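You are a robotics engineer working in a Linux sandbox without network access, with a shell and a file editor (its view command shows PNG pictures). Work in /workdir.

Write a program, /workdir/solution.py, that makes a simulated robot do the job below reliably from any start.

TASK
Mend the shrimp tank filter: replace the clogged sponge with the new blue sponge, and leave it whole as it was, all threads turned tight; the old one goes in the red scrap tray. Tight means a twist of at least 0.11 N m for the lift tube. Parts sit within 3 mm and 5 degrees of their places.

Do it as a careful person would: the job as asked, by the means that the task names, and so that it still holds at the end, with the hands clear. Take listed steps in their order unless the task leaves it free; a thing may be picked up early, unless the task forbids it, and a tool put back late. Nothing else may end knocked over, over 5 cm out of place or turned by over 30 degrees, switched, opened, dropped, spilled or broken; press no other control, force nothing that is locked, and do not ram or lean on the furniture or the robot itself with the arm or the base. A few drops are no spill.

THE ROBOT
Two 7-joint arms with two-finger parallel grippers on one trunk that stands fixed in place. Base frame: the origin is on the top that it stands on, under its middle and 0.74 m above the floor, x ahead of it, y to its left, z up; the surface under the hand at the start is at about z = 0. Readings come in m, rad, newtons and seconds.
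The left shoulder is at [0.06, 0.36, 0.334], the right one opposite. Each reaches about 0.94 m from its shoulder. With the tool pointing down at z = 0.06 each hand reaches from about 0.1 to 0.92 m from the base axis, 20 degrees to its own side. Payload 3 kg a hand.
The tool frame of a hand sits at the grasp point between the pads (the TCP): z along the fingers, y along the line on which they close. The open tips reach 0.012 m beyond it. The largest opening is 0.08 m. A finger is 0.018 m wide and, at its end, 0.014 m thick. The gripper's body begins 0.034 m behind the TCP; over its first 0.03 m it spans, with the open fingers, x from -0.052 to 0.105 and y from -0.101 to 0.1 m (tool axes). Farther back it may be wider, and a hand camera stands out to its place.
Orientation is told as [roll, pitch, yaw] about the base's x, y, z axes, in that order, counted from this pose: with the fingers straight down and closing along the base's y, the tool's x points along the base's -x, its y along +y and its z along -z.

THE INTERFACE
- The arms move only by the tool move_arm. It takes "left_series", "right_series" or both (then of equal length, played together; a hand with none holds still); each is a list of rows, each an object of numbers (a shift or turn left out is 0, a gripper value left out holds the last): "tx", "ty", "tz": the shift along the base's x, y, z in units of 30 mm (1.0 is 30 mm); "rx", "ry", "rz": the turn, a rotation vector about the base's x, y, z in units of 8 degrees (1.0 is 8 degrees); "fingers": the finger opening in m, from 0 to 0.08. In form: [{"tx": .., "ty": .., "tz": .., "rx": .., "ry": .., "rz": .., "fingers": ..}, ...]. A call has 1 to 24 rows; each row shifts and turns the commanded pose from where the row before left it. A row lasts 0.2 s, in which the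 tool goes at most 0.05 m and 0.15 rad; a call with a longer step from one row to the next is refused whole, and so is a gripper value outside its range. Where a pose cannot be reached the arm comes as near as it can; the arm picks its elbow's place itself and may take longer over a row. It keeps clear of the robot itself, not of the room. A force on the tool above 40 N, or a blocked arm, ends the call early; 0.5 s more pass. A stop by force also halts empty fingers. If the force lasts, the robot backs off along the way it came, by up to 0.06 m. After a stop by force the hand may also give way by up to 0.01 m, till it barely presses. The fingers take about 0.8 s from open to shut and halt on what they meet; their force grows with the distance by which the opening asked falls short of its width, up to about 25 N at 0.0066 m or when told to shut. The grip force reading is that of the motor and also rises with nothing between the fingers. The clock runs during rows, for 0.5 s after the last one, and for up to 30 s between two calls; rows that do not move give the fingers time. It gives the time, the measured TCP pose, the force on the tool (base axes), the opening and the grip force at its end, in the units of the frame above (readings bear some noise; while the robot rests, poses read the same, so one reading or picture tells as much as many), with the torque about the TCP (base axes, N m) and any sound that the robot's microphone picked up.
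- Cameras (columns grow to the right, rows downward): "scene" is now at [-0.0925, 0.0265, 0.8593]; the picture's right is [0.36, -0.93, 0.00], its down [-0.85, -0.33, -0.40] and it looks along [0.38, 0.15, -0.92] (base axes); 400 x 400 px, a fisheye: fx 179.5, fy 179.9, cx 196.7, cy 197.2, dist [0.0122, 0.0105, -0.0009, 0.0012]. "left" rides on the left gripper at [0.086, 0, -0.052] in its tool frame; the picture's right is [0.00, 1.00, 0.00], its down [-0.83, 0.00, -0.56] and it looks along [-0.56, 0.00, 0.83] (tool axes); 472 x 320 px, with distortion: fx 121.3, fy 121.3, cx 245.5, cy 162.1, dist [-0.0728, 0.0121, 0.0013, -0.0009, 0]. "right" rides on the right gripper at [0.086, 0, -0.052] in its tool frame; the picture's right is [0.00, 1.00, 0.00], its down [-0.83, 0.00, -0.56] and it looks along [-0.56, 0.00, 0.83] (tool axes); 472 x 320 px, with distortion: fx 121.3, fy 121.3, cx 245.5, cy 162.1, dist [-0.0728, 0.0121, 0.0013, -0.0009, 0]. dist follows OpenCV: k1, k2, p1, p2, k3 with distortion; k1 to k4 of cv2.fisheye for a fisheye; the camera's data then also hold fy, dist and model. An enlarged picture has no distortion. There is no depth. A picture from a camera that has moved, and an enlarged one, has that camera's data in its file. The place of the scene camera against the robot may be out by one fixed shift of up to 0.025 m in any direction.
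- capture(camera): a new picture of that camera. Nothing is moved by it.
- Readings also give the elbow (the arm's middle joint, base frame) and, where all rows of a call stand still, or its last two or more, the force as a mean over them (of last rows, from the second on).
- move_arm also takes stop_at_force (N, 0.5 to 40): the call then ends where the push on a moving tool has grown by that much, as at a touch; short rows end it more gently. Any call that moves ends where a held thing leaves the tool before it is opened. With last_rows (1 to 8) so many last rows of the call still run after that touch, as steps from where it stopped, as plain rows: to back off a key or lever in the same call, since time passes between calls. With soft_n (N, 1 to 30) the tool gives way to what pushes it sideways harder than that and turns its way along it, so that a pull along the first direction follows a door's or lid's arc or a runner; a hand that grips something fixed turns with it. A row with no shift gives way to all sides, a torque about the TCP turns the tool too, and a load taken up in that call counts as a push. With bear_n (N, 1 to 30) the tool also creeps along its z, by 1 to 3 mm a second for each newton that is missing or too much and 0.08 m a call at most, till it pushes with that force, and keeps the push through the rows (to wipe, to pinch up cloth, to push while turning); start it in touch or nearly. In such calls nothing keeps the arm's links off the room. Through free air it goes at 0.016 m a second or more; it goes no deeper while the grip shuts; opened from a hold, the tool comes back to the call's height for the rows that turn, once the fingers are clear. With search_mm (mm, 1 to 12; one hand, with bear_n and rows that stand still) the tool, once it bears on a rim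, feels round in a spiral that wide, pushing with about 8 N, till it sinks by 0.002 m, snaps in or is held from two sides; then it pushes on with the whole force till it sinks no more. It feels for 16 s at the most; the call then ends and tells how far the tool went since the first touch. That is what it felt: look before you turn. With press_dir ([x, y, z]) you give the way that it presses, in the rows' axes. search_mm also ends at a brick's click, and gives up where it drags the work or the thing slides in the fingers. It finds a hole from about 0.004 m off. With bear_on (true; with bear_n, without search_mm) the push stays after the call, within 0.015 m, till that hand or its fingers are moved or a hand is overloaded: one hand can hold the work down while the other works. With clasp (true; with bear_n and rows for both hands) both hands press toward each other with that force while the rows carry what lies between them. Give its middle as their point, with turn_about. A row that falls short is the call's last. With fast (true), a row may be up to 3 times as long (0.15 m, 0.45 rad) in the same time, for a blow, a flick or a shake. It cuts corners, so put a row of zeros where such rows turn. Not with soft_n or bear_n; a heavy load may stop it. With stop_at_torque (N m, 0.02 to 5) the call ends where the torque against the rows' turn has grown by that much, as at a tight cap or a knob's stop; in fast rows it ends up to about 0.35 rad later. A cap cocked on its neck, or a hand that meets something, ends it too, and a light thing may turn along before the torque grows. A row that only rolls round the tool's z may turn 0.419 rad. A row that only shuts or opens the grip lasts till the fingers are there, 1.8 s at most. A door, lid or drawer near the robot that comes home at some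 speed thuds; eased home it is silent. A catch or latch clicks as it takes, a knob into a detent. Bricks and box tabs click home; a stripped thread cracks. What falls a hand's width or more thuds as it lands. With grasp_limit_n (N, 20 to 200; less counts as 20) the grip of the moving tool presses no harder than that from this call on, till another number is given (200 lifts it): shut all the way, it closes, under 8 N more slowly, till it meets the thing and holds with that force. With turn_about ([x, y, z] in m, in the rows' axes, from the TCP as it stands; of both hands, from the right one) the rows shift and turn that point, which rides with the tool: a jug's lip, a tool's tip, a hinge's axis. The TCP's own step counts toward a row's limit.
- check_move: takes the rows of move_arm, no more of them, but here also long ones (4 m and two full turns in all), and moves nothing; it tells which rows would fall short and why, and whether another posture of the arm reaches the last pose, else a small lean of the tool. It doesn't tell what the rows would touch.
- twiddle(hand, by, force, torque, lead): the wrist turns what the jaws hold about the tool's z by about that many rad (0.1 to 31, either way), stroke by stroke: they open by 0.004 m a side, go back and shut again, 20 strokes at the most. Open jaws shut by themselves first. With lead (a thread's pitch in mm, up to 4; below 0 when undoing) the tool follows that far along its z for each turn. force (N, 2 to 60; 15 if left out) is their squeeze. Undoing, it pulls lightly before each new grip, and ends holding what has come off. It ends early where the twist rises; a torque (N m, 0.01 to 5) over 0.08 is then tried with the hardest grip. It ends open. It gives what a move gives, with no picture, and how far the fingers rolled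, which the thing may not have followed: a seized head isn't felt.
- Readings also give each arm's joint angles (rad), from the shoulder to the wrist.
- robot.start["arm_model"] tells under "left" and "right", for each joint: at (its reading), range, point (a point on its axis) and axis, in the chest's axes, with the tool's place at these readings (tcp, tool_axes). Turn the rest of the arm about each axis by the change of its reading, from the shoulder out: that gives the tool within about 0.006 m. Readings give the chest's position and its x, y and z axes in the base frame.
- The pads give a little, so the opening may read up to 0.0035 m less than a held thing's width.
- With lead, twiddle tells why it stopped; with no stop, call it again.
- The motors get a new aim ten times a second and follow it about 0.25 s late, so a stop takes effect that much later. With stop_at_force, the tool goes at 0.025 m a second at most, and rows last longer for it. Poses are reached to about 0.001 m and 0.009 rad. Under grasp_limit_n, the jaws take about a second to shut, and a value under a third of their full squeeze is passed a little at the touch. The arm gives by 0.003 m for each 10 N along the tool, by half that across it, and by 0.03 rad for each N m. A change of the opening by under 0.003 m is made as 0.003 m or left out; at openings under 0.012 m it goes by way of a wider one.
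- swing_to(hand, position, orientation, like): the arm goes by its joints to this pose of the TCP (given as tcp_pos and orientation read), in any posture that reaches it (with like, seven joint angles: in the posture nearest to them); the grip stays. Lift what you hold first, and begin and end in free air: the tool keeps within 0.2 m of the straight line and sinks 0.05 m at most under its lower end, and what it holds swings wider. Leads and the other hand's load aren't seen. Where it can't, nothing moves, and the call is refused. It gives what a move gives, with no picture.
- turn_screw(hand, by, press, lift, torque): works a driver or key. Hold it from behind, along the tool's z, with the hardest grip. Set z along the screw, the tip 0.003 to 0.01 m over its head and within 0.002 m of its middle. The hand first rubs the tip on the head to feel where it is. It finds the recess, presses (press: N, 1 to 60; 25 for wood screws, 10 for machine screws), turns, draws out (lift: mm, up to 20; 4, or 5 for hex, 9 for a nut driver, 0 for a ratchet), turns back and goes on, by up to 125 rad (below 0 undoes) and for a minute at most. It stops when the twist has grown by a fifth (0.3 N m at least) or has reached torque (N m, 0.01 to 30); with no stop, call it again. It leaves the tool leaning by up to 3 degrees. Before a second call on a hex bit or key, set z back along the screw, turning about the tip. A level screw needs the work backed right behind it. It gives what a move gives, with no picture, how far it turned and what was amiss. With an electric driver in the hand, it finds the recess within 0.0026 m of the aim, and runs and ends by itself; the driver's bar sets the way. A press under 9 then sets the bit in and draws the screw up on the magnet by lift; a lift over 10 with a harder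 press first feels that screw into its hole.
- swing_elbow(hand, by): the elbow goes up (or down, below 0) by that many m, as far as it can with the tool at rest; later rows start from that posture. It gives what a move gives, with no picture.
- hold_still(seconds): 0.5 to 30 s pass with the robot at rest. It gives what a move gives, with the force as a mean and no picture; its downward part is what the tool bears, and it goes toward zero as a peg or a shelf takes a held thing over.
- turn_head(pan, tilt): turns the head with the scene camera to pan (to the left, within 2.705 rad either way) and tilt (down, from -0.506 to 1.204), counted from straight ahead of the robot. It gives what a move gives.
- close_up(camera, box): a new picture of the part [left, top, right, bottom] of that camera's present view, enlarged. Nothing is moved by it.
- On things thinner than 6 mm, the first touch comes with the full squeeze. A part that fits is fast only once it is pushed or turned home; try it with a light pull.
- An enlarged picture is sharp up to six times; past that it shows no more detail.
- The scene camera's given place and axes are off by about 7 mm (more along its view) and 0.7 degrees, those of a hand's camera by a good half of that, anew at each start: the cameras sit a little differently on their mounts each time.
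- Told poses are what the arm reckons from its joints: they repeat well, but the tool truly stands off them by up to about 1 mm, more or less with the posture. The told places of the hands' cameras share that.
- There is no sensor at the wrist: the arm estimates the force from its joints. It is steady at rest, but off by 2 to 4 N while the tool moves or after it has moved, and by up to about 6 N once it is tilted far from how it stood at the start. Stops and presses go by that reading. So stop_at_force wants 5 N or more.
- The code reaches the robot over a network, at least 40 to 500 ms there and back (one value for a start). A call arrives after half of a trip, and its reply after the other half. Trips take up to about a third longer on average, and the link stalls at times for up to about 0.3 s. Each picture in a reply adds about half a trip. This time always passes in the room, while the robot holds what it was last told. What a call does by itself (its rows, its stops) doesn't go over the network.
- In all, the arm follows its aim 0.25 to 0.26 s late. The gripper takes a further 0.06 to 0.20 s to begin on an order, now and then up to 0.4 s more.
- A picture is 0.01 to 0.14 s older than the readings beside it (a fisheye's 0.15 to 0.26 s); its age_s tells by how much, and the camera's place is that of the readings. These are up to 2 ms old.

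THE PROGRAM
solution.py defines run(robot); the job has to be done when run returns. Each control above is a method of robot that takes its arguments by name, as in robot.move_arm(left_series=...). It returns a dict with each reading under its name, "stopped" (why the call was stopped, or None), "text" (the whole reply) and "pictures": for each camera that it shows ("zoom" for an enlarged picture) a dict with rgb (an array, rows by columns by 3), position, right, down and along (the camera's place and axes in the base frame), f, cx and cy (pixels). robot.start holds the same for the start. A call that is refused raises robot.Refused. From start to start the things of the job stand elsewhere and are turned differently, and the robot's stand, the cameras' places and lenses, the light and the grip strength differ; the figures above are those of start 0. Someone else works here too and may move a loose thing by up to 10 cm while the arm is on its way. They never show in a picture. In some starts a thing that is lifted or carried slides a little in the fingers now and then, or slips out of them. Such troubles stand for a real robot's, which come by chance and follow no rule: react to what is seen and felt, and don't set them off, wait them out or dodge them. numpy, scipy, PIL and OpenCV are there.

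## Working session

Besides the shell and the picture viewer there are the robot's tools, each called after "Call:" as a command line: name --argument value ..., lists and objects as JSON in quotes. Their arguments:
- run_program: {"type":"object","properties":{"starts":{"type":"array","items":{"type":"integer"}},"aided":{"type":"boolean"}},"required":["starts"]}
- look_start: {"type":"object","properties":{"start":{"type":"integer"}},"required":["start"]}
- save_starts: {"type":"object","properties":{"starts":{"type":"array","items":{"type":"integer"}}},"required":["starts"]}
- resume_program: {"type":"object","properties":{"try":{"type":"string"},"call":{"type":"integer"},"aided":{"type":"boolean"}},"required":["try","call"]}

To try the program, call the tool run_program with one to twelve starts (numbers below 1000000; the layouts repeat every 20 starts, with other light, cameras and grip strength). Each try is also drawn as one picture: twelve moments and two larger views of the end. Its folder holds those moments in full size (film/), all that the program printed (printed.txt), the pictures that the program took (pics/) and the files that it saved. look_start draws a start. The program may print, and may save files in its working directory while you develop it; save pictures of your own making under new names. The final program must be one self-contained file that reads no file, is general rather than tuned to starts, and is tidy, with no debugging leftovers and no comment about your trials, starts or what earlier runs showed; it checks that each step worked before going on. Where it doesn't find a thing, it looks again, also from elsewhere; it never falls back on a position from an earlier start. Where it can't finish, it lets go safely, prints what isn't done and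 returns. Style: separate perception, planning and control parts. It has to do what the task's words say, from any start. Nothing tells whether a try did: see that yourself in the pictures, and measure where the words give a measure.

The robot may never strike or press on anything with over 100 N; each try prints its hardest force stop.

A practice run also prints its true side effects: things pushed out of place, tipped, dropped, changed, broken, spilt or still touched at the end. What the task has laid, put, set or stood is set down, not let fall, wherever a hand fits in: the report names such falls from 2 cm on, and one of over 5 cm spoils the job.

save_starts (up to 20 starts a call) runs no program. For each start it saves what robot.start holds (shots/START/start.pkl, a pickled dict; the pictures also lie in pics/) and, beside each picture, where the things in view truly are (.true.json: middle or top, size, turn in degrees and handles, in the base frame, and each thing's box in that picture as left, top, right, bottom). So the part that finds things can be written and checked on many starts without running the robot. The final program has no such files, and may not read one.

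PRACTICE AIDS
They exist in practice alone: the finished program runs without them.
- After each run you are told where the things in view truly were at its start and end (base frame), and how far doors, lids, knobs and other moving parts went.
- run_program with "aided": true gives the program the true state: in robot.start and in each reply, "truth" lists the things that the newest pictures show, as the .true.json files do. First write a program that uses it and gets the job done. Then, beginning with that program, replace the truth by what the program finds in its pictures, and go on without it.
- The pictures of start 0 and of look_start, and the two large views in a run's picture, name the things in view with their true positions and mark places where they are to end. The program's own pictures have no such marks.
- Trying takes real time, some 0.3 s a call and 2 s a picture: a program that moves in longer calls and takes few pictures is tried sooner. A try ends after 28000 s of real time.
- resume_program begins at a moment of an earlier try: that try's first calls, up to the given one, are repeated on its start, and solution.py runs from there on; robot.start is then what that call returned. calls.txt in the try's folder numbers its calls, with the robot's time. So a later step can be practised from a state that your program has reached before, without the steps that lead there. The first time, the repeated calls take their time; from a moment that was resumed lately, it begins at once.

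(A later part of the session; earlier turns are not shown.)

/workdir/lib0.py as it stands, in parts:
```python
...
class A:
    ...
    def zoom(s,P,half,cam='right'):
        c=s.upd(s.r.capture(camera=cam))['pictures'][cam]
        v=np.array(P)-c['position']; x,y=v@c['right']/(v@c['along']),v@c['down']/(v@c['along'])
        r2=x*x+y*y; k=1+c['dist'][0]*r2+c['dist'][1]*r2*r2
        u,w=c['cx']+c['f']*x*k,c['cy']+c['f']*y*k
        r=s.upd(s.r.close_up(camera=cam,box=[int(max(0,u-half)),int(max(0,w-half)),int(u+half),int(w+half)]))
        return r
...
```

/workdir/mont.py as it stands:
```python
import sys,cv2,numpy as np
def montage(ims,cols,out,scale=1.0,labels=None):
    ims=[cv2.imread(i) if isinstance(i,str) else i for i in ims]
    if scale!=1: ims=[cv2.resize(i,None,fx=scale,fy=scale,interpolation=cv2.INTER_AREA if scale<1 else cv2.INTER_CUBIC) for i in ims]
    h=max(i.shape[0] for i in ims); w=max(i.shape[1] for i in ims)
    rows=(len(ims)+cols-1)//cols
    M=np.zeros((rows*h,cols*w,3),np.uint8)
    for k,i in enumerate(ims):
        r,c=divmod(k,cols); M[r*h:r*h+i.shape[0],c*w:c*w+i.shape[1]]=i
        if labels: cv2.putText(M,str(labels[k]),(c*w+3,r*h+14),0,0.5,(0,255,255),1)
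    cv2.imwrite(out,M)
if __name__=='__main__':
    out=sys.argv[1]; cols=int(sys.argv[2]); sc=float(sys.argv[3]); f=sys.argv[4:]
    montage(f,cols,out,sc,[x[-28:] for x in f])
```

```bash
cd /workdir && sed -n '/^def run/,$p' runs/007_start2/solution.py; echo ------; sed -n '/^def run/,$p' runs/006_start2/solution.py;  cut -c1-200 runs/006_start2/printed.txt | tail -40; echo; sed -n '/^def run/,$p' runs/005_start2/solution.py | tail -30;  cut -c1-200 runs/005_start2/printed.txt | tail -40
```

```text
def run(robot):
    a=B(robot)
    F=a.T('sponge filter foot')[:2]
    yaw=az(F)
    a.to([*F,0.25],Rz(yaw)@R0); a.show('above')
    z=0.171
    a.to([*F,z],step=0.015); a.show('down')
    for s in range(9):
        a.grip(0); a.show('  shut')
        a.to([*F,z-0.003],still=2); a.show('  press')
        a.to([*F,z-0.0015],spin=np.pi,still=2); a.show('undo'); print(extra(a.last))
        z=a.pose()[0][2]
        a.to([*F,z],still=2); a.show('  ease'); a.yaws()
        if s==8: break
        a.grip(0.04); a.show('  open')
        a.to(spin=-np.pi,rstep=0.4); a.show('  back')
    a.by([0,0,0.03],step=0.005); a.show('lift'); a.yaws()
    a.zoom([*F,0.14],40)
    a.to(spin=-np.pi/2,rstep=0.4)
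    a.to([0.20,-0.0,a.cp[2]]); a.show('moved')
    a.to([0.20,-0.0,0.075]); a.show('moved')
    a.to([0.20,-0.0,0.04],step=0.003,stop_at_force=6); a.show('set')
    a.grip(0.06)
    a.by([0,0,0.15]); a.tr('lift tube','filter top plate')
------
def run(robot):
    a=A(robot)
    c=robot.start['pictures']['scene']
    P=np.array([0.33,-0.05,0.42])
    def shot(Q,half=34):
        c=robot.capture(camera='scene')['pictures']['scene']
        v=Q-c['position']; x,y,z=v@c['right'],v@c['down'],v@c['along']
        th=np.arctan2(np.hypot(x,y),z); k=th*(1+c['dist'][0]*th**2+c['dist'][1]*th**4)/np.hypot(x,y)
        u,w=c['cx']+c['f']*x*k,c['cy']+c['f']*y*k
        robot.close_up(camera='scene',box=[int(u-half),int(w-half),int(u+half),int(w+half)])
    P=np.array([0.45,0.0,0.45])
    a.upd(robot.turn_head(pan=0.0,tilt=0.6))
    c=robot.capture(camera='scene')['pictures']['scene']
    d=P-c['position']; d/=np.linalg.norm(d)
    for nm in ('y','x','-x'):
        zt=np.array([0,0,-1.]); zt=zt-d*(zt@d); zt/=np.linalg.norm(zt)
        if nm=='y': y=-d; x=np.cross(y,zt)
        elif nm=='x': x=-d; y=np.cross(zt,x)
        else: x=d; y=np.cross(zt,x)
        R=np.c_[x,y,zt]
        o=Rot.from_matrix(R@R0.T).as_euler('xyz')
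        try:
            a.upd(robot.swing_to(hand='right',position=P.tolist(),orientation=o.tolist()))
        except robot.Refused as e:
            print('refused',e); continue
        a.show(nm); print(a.last['right_joint angles'])
        shot(P-0.05*zt+0.02*x,36)
y t 3.9 p [0.4501, 0.0004, 0.45] o [0.75, -0.004, 1.574] F [0.6, -0.8, 0.1] T [0.05, 0.0, 0.05] op 0.0799 0.1 stop None pics []
[0.073, 0.377, 0.632, 1.367, 0.288, 2.032, -0.785]
x t 6.8 p [0.45, -0.0004, 0.4501] o [0.0, 0.752, -0.005] F [0.7, 0.2, 0.7] T [0.0, -0.02, 0.12] op 0.0799 0.0 stop None pics []
[0.808, 0.339, -0.307, 1.346, 0.504, 2.121, 0.609]
-x t 11.9 p [0.45, 0.0001, 0.4499] o [0.002, -0.756, 3.14] F [1.1, -0.2, 0.8] T [0.05, 0.0, 0.02] op 0.0799 0.1 stop None pics []
[0.056, 0.386, 0.656, 1.365, 0.283, 2.035, -2.342]

def run(robot):
    a=A(robot)
    F=np.array(a.truth['sponge filter foot']['centre'][:2])
    yaw=np.arctan2(F[1]+0.36,F[0]-0.06)+1.6
    r=a.go([*F,0.25],yaw); a.show('above')
    for k in range(3):
        a.upd(robot.hold_still(seconds=1)); a.show('still')
    r=a.go([*F,0.17],yaw,step=0.015); a.show('down')
    r=a.rows([{'fingers':0.0}]); a.show('shut')
    r=a.rows([{}]*5,bear_n=12); a.show('bear'); print(extra(r))
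    for tq in (0.08,0.1,0.12,0.15,0.15,0.2,0.2,0.25,0.3,0.4):
        r=a.rows([{'rz':-0.25}]*12,bear_n=12,stop_at_torque=tq); a.show('turn %g'%tq); print(extra(r)); a.yaws()
        a.upd(robot.hold_still(seconds=1)); a.show('   still')
    y0=a.last['right_orientation'][2]
    for k in range(3):
        r=a.rows([{'rz':0.125}]*2+[{}]*2,bear_n=12); a.show('undo'); print(extra(r)); a.yaws()
    for s in range(9):
        r=a.rows([{'rz':2.5}]*9,bear_n=8); a.show('undo'); print(extra(r)); a.yaws()
        r=a.rows([{'fingers':0.04}]); a.show('  open')
        r=a.rows([{'rz':-2.5}]*9); a.show('  back')
        r=a.rows([{'fingers':0.0}]); a.show('  shut')
      foot [0.231, 0.147, 0.068] -59.0 0 tube [0.231, 0.147, 0.161] 58.0 0
  open t 75.3 p [0.2313, 0.1479, 0.1658] o [-0.011, -0.024, -1.618] F [0.9, 0.2, -0.4] T [-0.03, 0.06, 0.0] op 0.0398 0.1 stop None pics []
  back t 77.7 p [0.2313, 0.1474, 0.1626] o [-0.01, -0.028, 1.518] F [0.5, 0.3, 0.4] T [-0.28, 0.17, -0.01] op 0.0398 0.0 stop None pics []
  shut t 79.1 p [0.2313, 0.1474, 0.1624] o [-0.01, -0.028, 1.522] F [0.7, 0.0, 0.2] T [-0.23, 0.15, -0.01] op 0.0207 31.0 stop None pics []
undo t 81.8 p [0.2314, 0.1477, 0.1637] o [-0.009, -0.024, -1.62] F [1.4, -2.1, 7.5] T [-0.04, 0.33, 0.15] op 0.0207 31.2 stop None pics []

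      foot [0.231, 0.147, 0.068] -59.0 0 tube [0.231, 0.147, 0.162] -124.0 0
  open t 83.4 p [0.2314, 0.1477, 0.1637] o [-0.009, -0.024, -1.621] F [0.7, 0.2, 0.1] T [-0.06, 0.32, 0.13] op 0.0398 0.0 stop None pics []
  back t 85.8 p [0.2319, 0.1475, 0.1622] o [-0.008, -0.031, 1.508] F [1.0, -1.2, 4.7] T [-0.24, 0.14, 0.24] op 0.0398 0.1 stop None pics []
  shut t 87.0 p [0.2316, 0.1476, 0.1622] o [-0.009, -0.024, 1.513] F [-1.3, -2.0, 5.2] T [-0.26, 0.16, 0.28] op 0.021 31.3 stop None pics []
undo t 89.8 p [0.2315, 0.1477, 0.1639] o [-0.007, -0.023, -1.628] F [0.0, -3.7, 9.9] T [0.0, 0.14, 0.08] op 0.021 31.3 stop None pics []

      foot [0.231, 0.147, 0.068] -59.0 0 tube [0.231, 0.147, 0.162] -117.0 0
  open t 91.3 p [0.2316, 0.1476, 0.1639] o [-0.007, -0.023, -1.63] F [0.9, -1.0, 0.7] T [0.04, 0.1, 0.05] op 0.04 0.0 stop None pics []
  back t 93.7 p [0.2318, 0.1475, 0.1623] o [-0.005, -0.024, 1.513] F [2.4, -2.6, 4.9] T [0.03, -0.05, 0.0] op 0.04 0.1 stop None pics []
  shut t 94.9 p [0.2315, 0.1478, 0.1623] o [-0.009, -0.03, 1.517] F [1.1, -0.6, 3.2] T [-0.11, -0.06, 0.0] op 0.021 30.7 stop None pics []
undo t 97.7 p [0.2317, 0.1478, 0.1637] o [-0.009, -0.028, -1.628] F [1.3, -4.6, 10.8] T [-0.26, 0.28, -0.09] op 0.021 31.3 stop None pics []

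      foot [0.232, 0.147, 0.068] -59.0 0 tube [0.232, 0.147, 0.162] -113.0 0
  open t 99.5 p [0.2316, 0.1477, 0.1637] o [-0.009, -0.026, -1.625] F [1.2, 0.6, 0.1] T [-0.25, 0.26, -0.16] op 0.04 0.0 stop None pics []
  back t 101.9 p [0.2316, 0.1477, 0.1625] o [-0.005, -0.026, 1.515] F [1.2, 0.0, 3.5] T [-0.23, 0.3, 0.02] op 0.04 0.0 stop None pics []
  shut t 103.1 p [0.2316, 0.1479, 0.1625] o [-0.012, -0.03, 1.517] F [0.5, -0.2, 3.8] T [-0.2, 0.3, 0.06] op 0.0206 30.6 stop None pics []
undo t 105.8 p [0.2317, 0.1479, 0.1638] o [-0.009, -0.028, -1.623] F [-0.5, -3.6, 9.0] T [-0.2, 0.1, 0.04] op 0.0206 31.2 stop None pics []

      foot [0.232, 0.147, 0.068] -59.0 0 tube [0.232, 0.147, 0.162] -104.0 0
  open t 107.4 p [0.2316, 0.1478, 0.1638] o [-0.009, -0.028, -1.623] F [0.2, 0.4, -1.1] T [-0.14, -0.03, 0.02] op 0.0396 0.0 stop None pics []
  back t 109.8 p [0.2314, 0.1478, 0.1624] o [-0.011, -0.026, 1.519] F [1.7, -0.5, 2.3] T [-0.04, 0.07, -0.14] op 0.0396 0.1 stop None pics []
  shut t 111.0 p [0.2315, 0.1479, 0.1624] o [-0.009, -0.028, 1.518] F [0.6, -1.1, 2.5] T [0.02, 0.01, -0.16] op 0.0209 31.3 stop None pics []
undo t 113.8 p [0.2317, 0.1482, 0.1639] o [-0.007, -0.026, -1.623] F [1.4, -2.5, 7.5] T [0.02, 0.05, 0.13] op 0.0209 31.2 stop None pics []

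      foot [0.232, 0.147, 0.068] -59.0 0 tube [0.232, 0.148, 0.163] -97.0 0
  open t 115.3 p [0.2317, 0.1482, 0.1639] o [-0.007, -0.026, -1.623] F [0.3, -0.2, -0.2] T [-0.02, 0.02, 0.13] op 0.0399 0.1 stop None pics []
  back t 117.8 p [0.232, 0.1474, 0.1625] o [-0.005, -0.026, 1.515] F [1.2, 1.2, 1.4] T [-0.34, 0.17, 0.05] op 0.0399 0.2 stop None pics []
  shut t 119.0 p [0.2316, 0.1478, 0.1626] o [-0.009, -0.03, 1.517] F [-0.2, 0.2, 2.6] T [-0.17, 0.27, -0.03] op 0.0209 31.1 stop None pics []
undo t 121.7 p [0.2318, 0.1484, 0.1641] o [-0.009, -0.028, -1.627] F [0.2, -2.9, 9.7] T [-0.17, 0.21, 0.12] op 0.0209 30.7 stop None pics []

      foot [0.232, 0.148, 0.068] -59.0 0 tube [0.232, 0.148, 0.163] -88.0 0
  open t 123.3 p [0.2318, 0.1483, 0.164] o [-0.009, -0.026, -1.626] F [0.9, 0.0, 0.4] T [-0.07, 0.17, 0.1] op 0.0399 0.0 stop None pics []
  back t 125.7 p [0.2319, 0.148, 0.1626] o [-0.005, -0.031, 1.512] F [0.4, -2.5, 4.5] T [-0.24, 0.29, 0.04] op 0.0399 0.1 stop None pics []
  shut t 126.9 p [0.2317, 0.148, 0.1625] o [-0.007, -0.024, 1.517] F [-0.5, -2.6, 5.3] T [-0.3, 0.3, 0.07] op 0.0206 30.4 stop None pics []
```

```bash
mkdir -p /workdir/src && cd /workdir && cat > dev.py <<'E'
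import json,glob,os,numpy as np,cv2
def load(path):
    c=json.load(open(path[:-4]+'.json')); c={k:(np.array(v) if isinstance(v,list) else v) for k,v in c.items()}
    c['rgb']=cv2.imread(path)[...,::-1].copy(); return c
E
cat > t_map.py <<'E'
from dev import *
from mont import montage
def proj(c,P):
    v=P-c['position']; z=np.maximum(v@c['along'],1e-6); x,y=v@c['right']/z,v@c['down']/z
    if 'dist' in c:
        k1,k2,p1,p2,k3=c['dist']; r2=x*x+y*y; k=1+k1*r2+k2*r2*r2+k3*r2**3
        x,y=x*k+2*p1*x*y+p2*(r2+2*x*x),y*k+p1*(r2+2*y*y)+2*p2*x*y
    return c['cx']+c['f']*x,c['cy']+c.get('fy',c['f'])*y
ims=[]
for s in (0,3,11,13,16,8):
    c=load(f'runs/010_start{s}/pics/006_right.png')
    xs=np.arange(0.9,-0.2,-0.004); ys=np.arange(0.7,-0.6,-0.004)
    X,Y=np.meshgrid(xs,ys,indexing='ij'); u,v=proj(c,np.dstack([X,Y,0*X]))
    im=cv2.remap(c['rgb'],u.astype('f'),v.astype('f'),1)
    L=np.log(cv2.GaussianBlur(im.astype('f'),(0,0),1.0)+4)
    a=L[...,0]-L[...,1]; b=L[...,2]-(L[...,0]+L[...,1])/2; l=L.mean(2)
    core=(np.hypot(X-0.33,Y+0.05)<0.25)
    a0,b0,l0=[np.median(q[core]) for q in (a,b,l)]
    print(s,np.round([a0,b0,l0],2),[np.round(np.percentile(q[core]-m,[10,25,75,90]),3) for q,m in ((a,a0),(b,b0),(l,l0))])
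    g=lambda q,k:cv2.applyColorMap(np.clip(128+q*k,0,255).astype('u1'),cv2.COLORMAP_JET)
    ims+= [im[...,::-1],g(a-a0,800),g(b-b0,500),g(l-l0,150)]
montage(ims,4,'v/a.png',1)
E
python3 t_map.py
```

```text
0 [ 0.11 -0.29  4.85] [array([-0.008, -0.004,  0.005,  0.37 ]), array([-0.258, -0.01 ,  0.008,  0.021]), array([-0.514, -0.077,  0.072,  0.123])]
3 [ 0.05 -0.23  4.88] [array([-0.014, -0.007,  0.007,  0.381]), array([-0.29 , -0.011,  0.008,  0.015]), array([-0.456, -0.078,  0.073,  0.133])]
11 [ 0.03 -0.18  4.78] [array([-0.01 , -0.004,  0.004,  0.411]), array([-0.289, -0.009,  0.008,  0.019]), array([-0.629, -0.16 ,  0.092,  0.147])]
13 [ 0.11 -0.32  5.04] [array([-0.006, -0.003,  0.01 ,  0.399]), array([-0.332, -0.02 ,  0.009,  0.025]), array([-0.625, -0.128,  0.105,  0.155])]
16 [ 0.05 -0.17  5.04] [array([-0.012, -0.006,  0.006,  0.326]), array([-0.216, -0.014,  0.012,  0.019]), array([-0.56 , -0.103,  0.087,  0.152])]
8 [ 0.08 -0.21  5.19] [array([-0.006, -0.003,  0.003,  0.005]), array([-0.013, -0.007,  0.004,  0.014]), array([-0.153, -0.094,  0.097,  0.154])]
```

View /workdir/v/a.png

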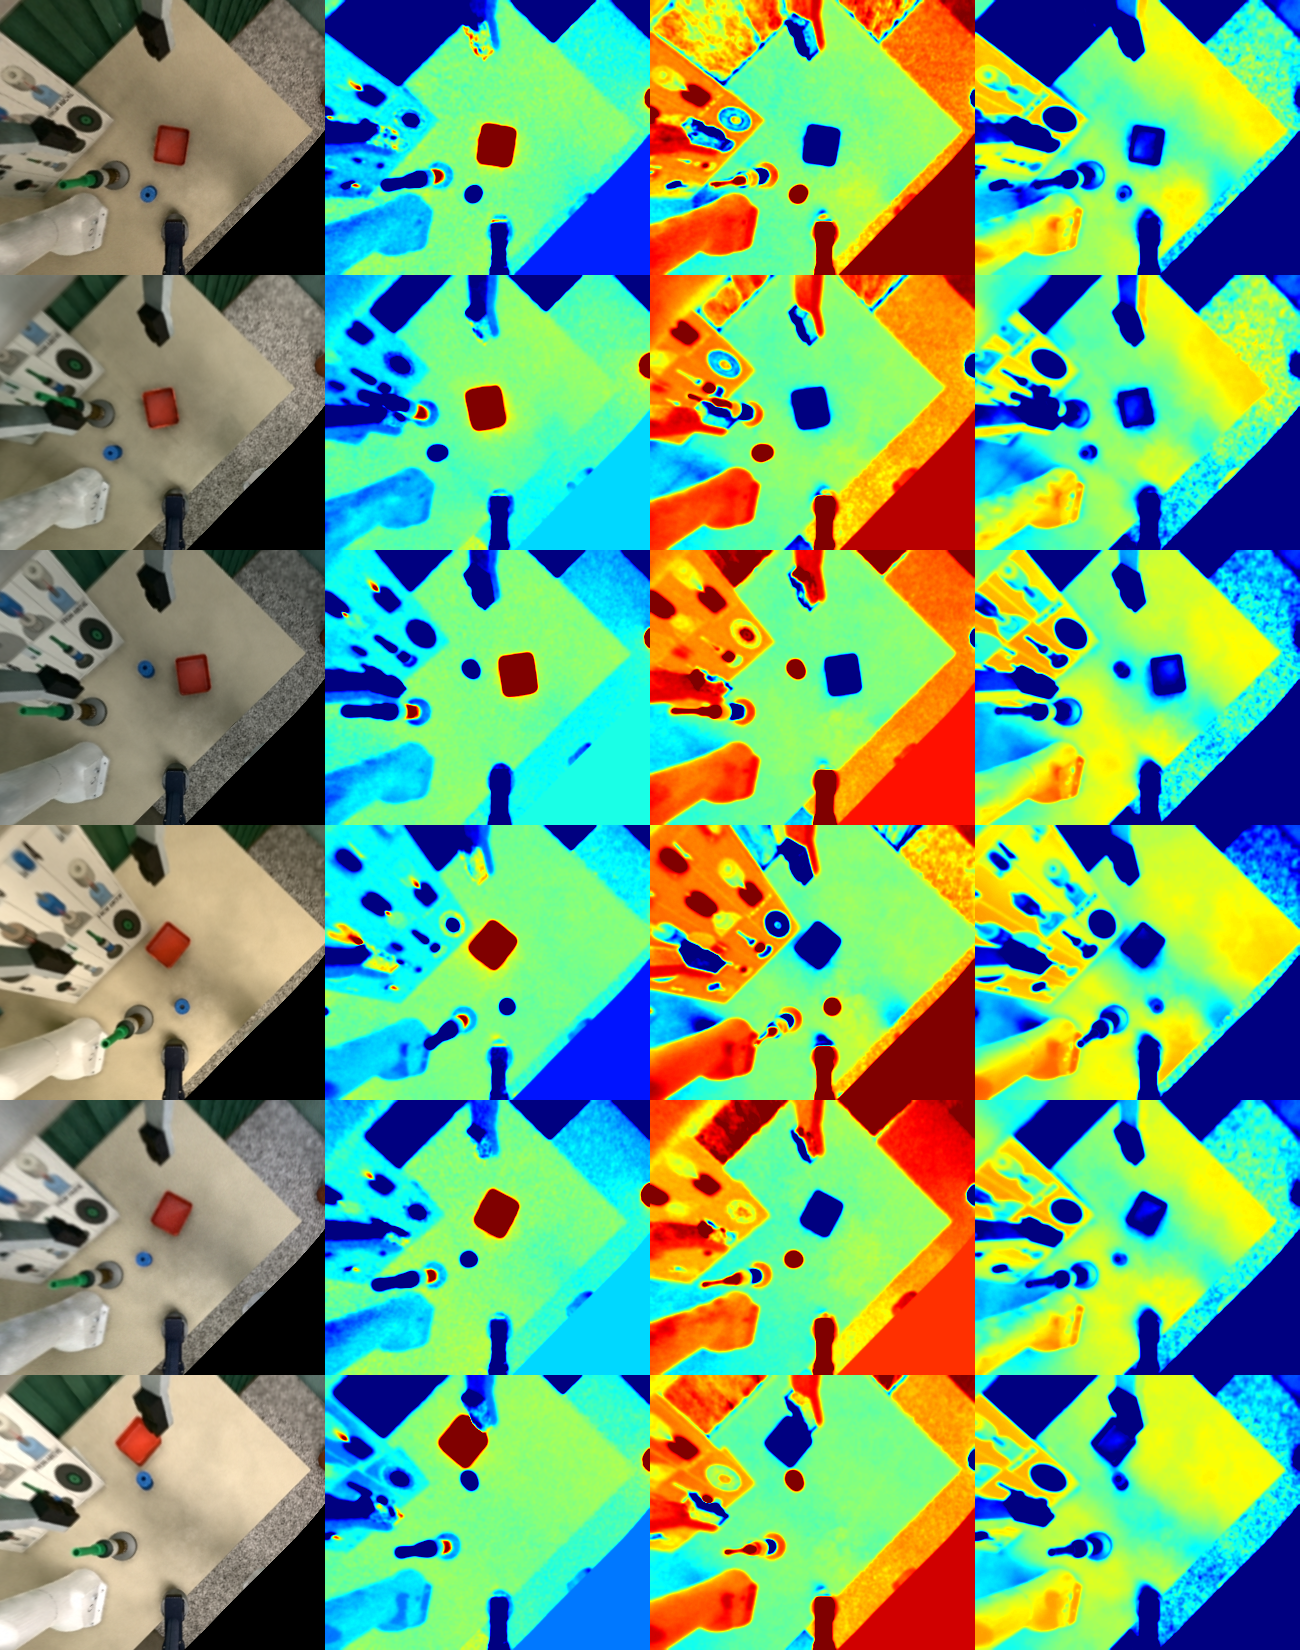

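```bash
cd /workdir && cat > t_dims.py <<'E'
from dev import *
from mont import montage
from scipy.spatial.transform import Rotation as Rot
from scipy.optimize import least_squares
np.set_printoptions(precision=4,suppress=True,linewidth=200)
def cam(c,m):
    T=np.c_[c['right'],c['down'],c['along']]
    return c['position']+T@m[:3],T@Rot.from_rotvec(m[3:6]).as_matrix()
def proj(c,m,P):
    p,R=cam(c,m); v=(P-p)@R
    return np.c_[c['cx']+c['f']*v[:,0]/v[:,2],c['cy']+c['f']*v[:,1]/v[:,2]]
def hidden(P,C,cyls,xy):
    out=np.zeros(len(P),bool); a=P-[*xy,0]; d=C-P
    for r,z0,z1 in cyls:
        t0=np.clip((z0+3e-4-a[:,2])/d[:,2],0,1); t1=np.clip((z1-3e-4-a[:,2])/d[:,2],0,1)
        t=np.clip(-(a[:,:2]*d[:,:2]).sum(1)/(d[:,:2]**2).sum(1),t0,t1)
        out|=(t1>t0)&(np.linalg.norm(a[:,:2]+t[:,None]*d[:,:2],axis=1)<r-3e-4)
    return out
def edges(c,U,N,L):
    im=cv2.GaussianBlur(c['rgb'].astype('f'),(0,0),1.0)
    s=np.arange(-L-1,L+1.01,0.5); Q=(U[:,None]+s[None,:,None]*N[:,None]).astype('f')
    p=cv2.remap(im,Q[...,0],Q[...,1],1,borderMode=cv2.BORDER_REPLICATE); g=np.linalg.norm(p[:,2:]-p[:,:-2],axis=2)
    k=g[:,1:-1].argmax(1)+1; i=np.arange(len(U)); a,b,e=g[i,k-1],g[i,k],g[i,k+1]
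    ok=(b>=a)&(b>=e)&(b>2); off=s[1:-1][k]+0.25*(a-e)/np.minimum(a-2*b+e,-1e-6)
    return U+off[:,None]*N,ok
def ring(r,z,an): return np.c_[r*np.cos(an),r*np.sin(an),z+0*an]
def solve(pics,xy,rims,free,cyls,m0=np.zeros(6),fixm=False,Ls=(30,16,8,4,3,2,2),tag=''):
    names=list(rims); x=np.r_[m0,xy,np.array([rims[n] for n in names]).ravel()]; x0=x.copy()
    sig=np.r_[[1e-7]*6 if fixm else [.005]*3+[.01]*3,1,1,np.array([free.get(n,(1e-7,1e-7)) for n in names]).ravel()]
    an=np.linspace(0,2*np.pi,90,endpoint=False)
    for L in Ls:
        obs=[]
        for c in pics:
            for j,n in enumerate(names):
                if L>8 and n not in BASE: continue
                r,z=x[8+2*j:10+2*j]; P=ring(r,z,an)+[*x[6:8],0]; U=proj(c,x,P); T=proj(c,x,ring(r,z,an+.01)+[*x[6:8],0])-U
                N=np.c_[T[:,1],-T[:,0]]/np.linalg.norm(T,axis=1)[:,None]
                v=~hidden(P,cam(c,x)[0],cyls,x[6:8])&(U>3).all(1)&(U<[468,316]).all(1)
                if v.sum()<3: continue
                M,ok=edges(c,U[v],N[v],L); obs.append((c,j,an[v][ok],M[ok],N[v][ok]))
        def res(y,split=False):
            x=x0+y*sig; o=[((proj(c,x,ring(*x[8+2*j:10+2*j],a)+[*x[6:8],0])-M)*N).sum(1) for c,j,a,M,N in obs]
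            return o if split else np.r_[np.concatenate(o),y*0.5]
        y=least_squares(res,(x-x0)/sig,loss='cauchy',f_scale=max(.4,L/6)).x; x=x0+y*sig
    o=res(y,True); print(tag,'mount mm',x[:3]*1000,'deg',np.degrees(x[3:6]),'xy',x[6:8],'mad',np.median(np.abs(np.concatenate(o))))
    for j,n in enumerate(names):
        e=np.concatenate([q for q,ob in zip(o,obs) if ob[1]==j] or [[9]]); print('   %-10s r %.2f z %.2f  n %d mad %.2f'%(n,*(x[8+2*j:10+2*j]*1000),len(e),np.median(np.abs(e))))
    ims=[]
    for c in pics:
        im=cv2.resize(c['rgb'][...,::-1],None,fx=2,fy=2,interpolation=2)
        for cc,j,a,M,N in obs:
            if cc is c:
                for u in proj(c,x,ring(*x[8+2*j:10+2*j],a)+[*x[6:8],0]): cv2.circle(im,tuple(((u+.5)*2-.5).round().astype(int)),1,(255,0,255),-1)
        ims.append(im)
    return x,ims
BASE=('foot','tube_o','plate_t')
if __name__=='__main__':
  cyls=[(.058,0,.004),(.028,.02,.110),(.016,.11,.14),(.012,.14,.192)]
  rims=dict(foot=(.058,.002),tube_o=(.012,.192),tube_i=(.008,.192),plate_t=(.028,.110),plate_b=(.028,.106),white_b=(.028,.080),clog_b=(.028,.044))
  free=dict(foot=(1e-7,.003),tube_o=(.001,1e-7),tube_i=(.001,1e-7),plate_t=(.001,.001),plate_b=(1e-7,.001),white_b=(1e-7,.001),clog_b=(1e-7,.001))
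  for s,xy in ((15,(.371,.3)),(11,(.251,.334)),(13,(.125,.144))):
    fs=sorted(glob.glob(f'runs/009_start{s}/pics/*zoom.png'))[1:]
    pics=[load(f) for f in fs]; print([ (np.round(c['position'],2).tolist()) for c in pics])
    if s==15:
        x,ims=solve(pics,xy,rims,free,cyls); montage(ims[:4],2,'v/a.png')
E
python3 t_dims.py
```

```text
[[0.29, 0.34, 0.28], [0.33, 0.22, 0.28], [0.45, 0.26, 0.28], [0.41, 0.38, 0.28], [0.37, 0.3, 0.28], [0.37, 0.28, 0.28], [0.32, 0.29, 0.32]]
 mount mm [1.0052 0.0552 1.2963] deg [ 0.1221  0.131  -0.1092] xy [0.3709 0.3002] mad 0.2821245009732821
   foot       r 58.00 z 1.50  n 47 mad 0.40
   tube_o     r 10.52 z 192.00  n 612 mad 0.28
   tube_i     r 7.42 z 192.00  n 630 mad 0.23
   plate_t    r 28.31 z 107.69  n 430 mad 0.39
   plate_b    r 28.00 z 106.14  n 214 mad 0.31
   white_b    r 28.00 z 81.98  n 185 mad 0.13
   clog_b     r 28.00 z 39.74  n 169 mad 0.40
[[0.2, 0.35, 0.41], [0.24, 0.23, 0.41], [0.24, 0.23, 0.41], [0.24, 0.23, 0.41], [0.18, 0.27, 0.41], [0.18, 0.27, 0.41], [0.22, 0.26, 0.42]]
[[0.07, 0.08, 0.28], [0.19, 0.09, 0.28], [0.2, 0.11, 0.28], [0.2, 0.11, 0.28], [0.0, 0.08, 0.28], [0.0, 0.1, 0.28], [-0.03, 0.1, 0.28]]
```

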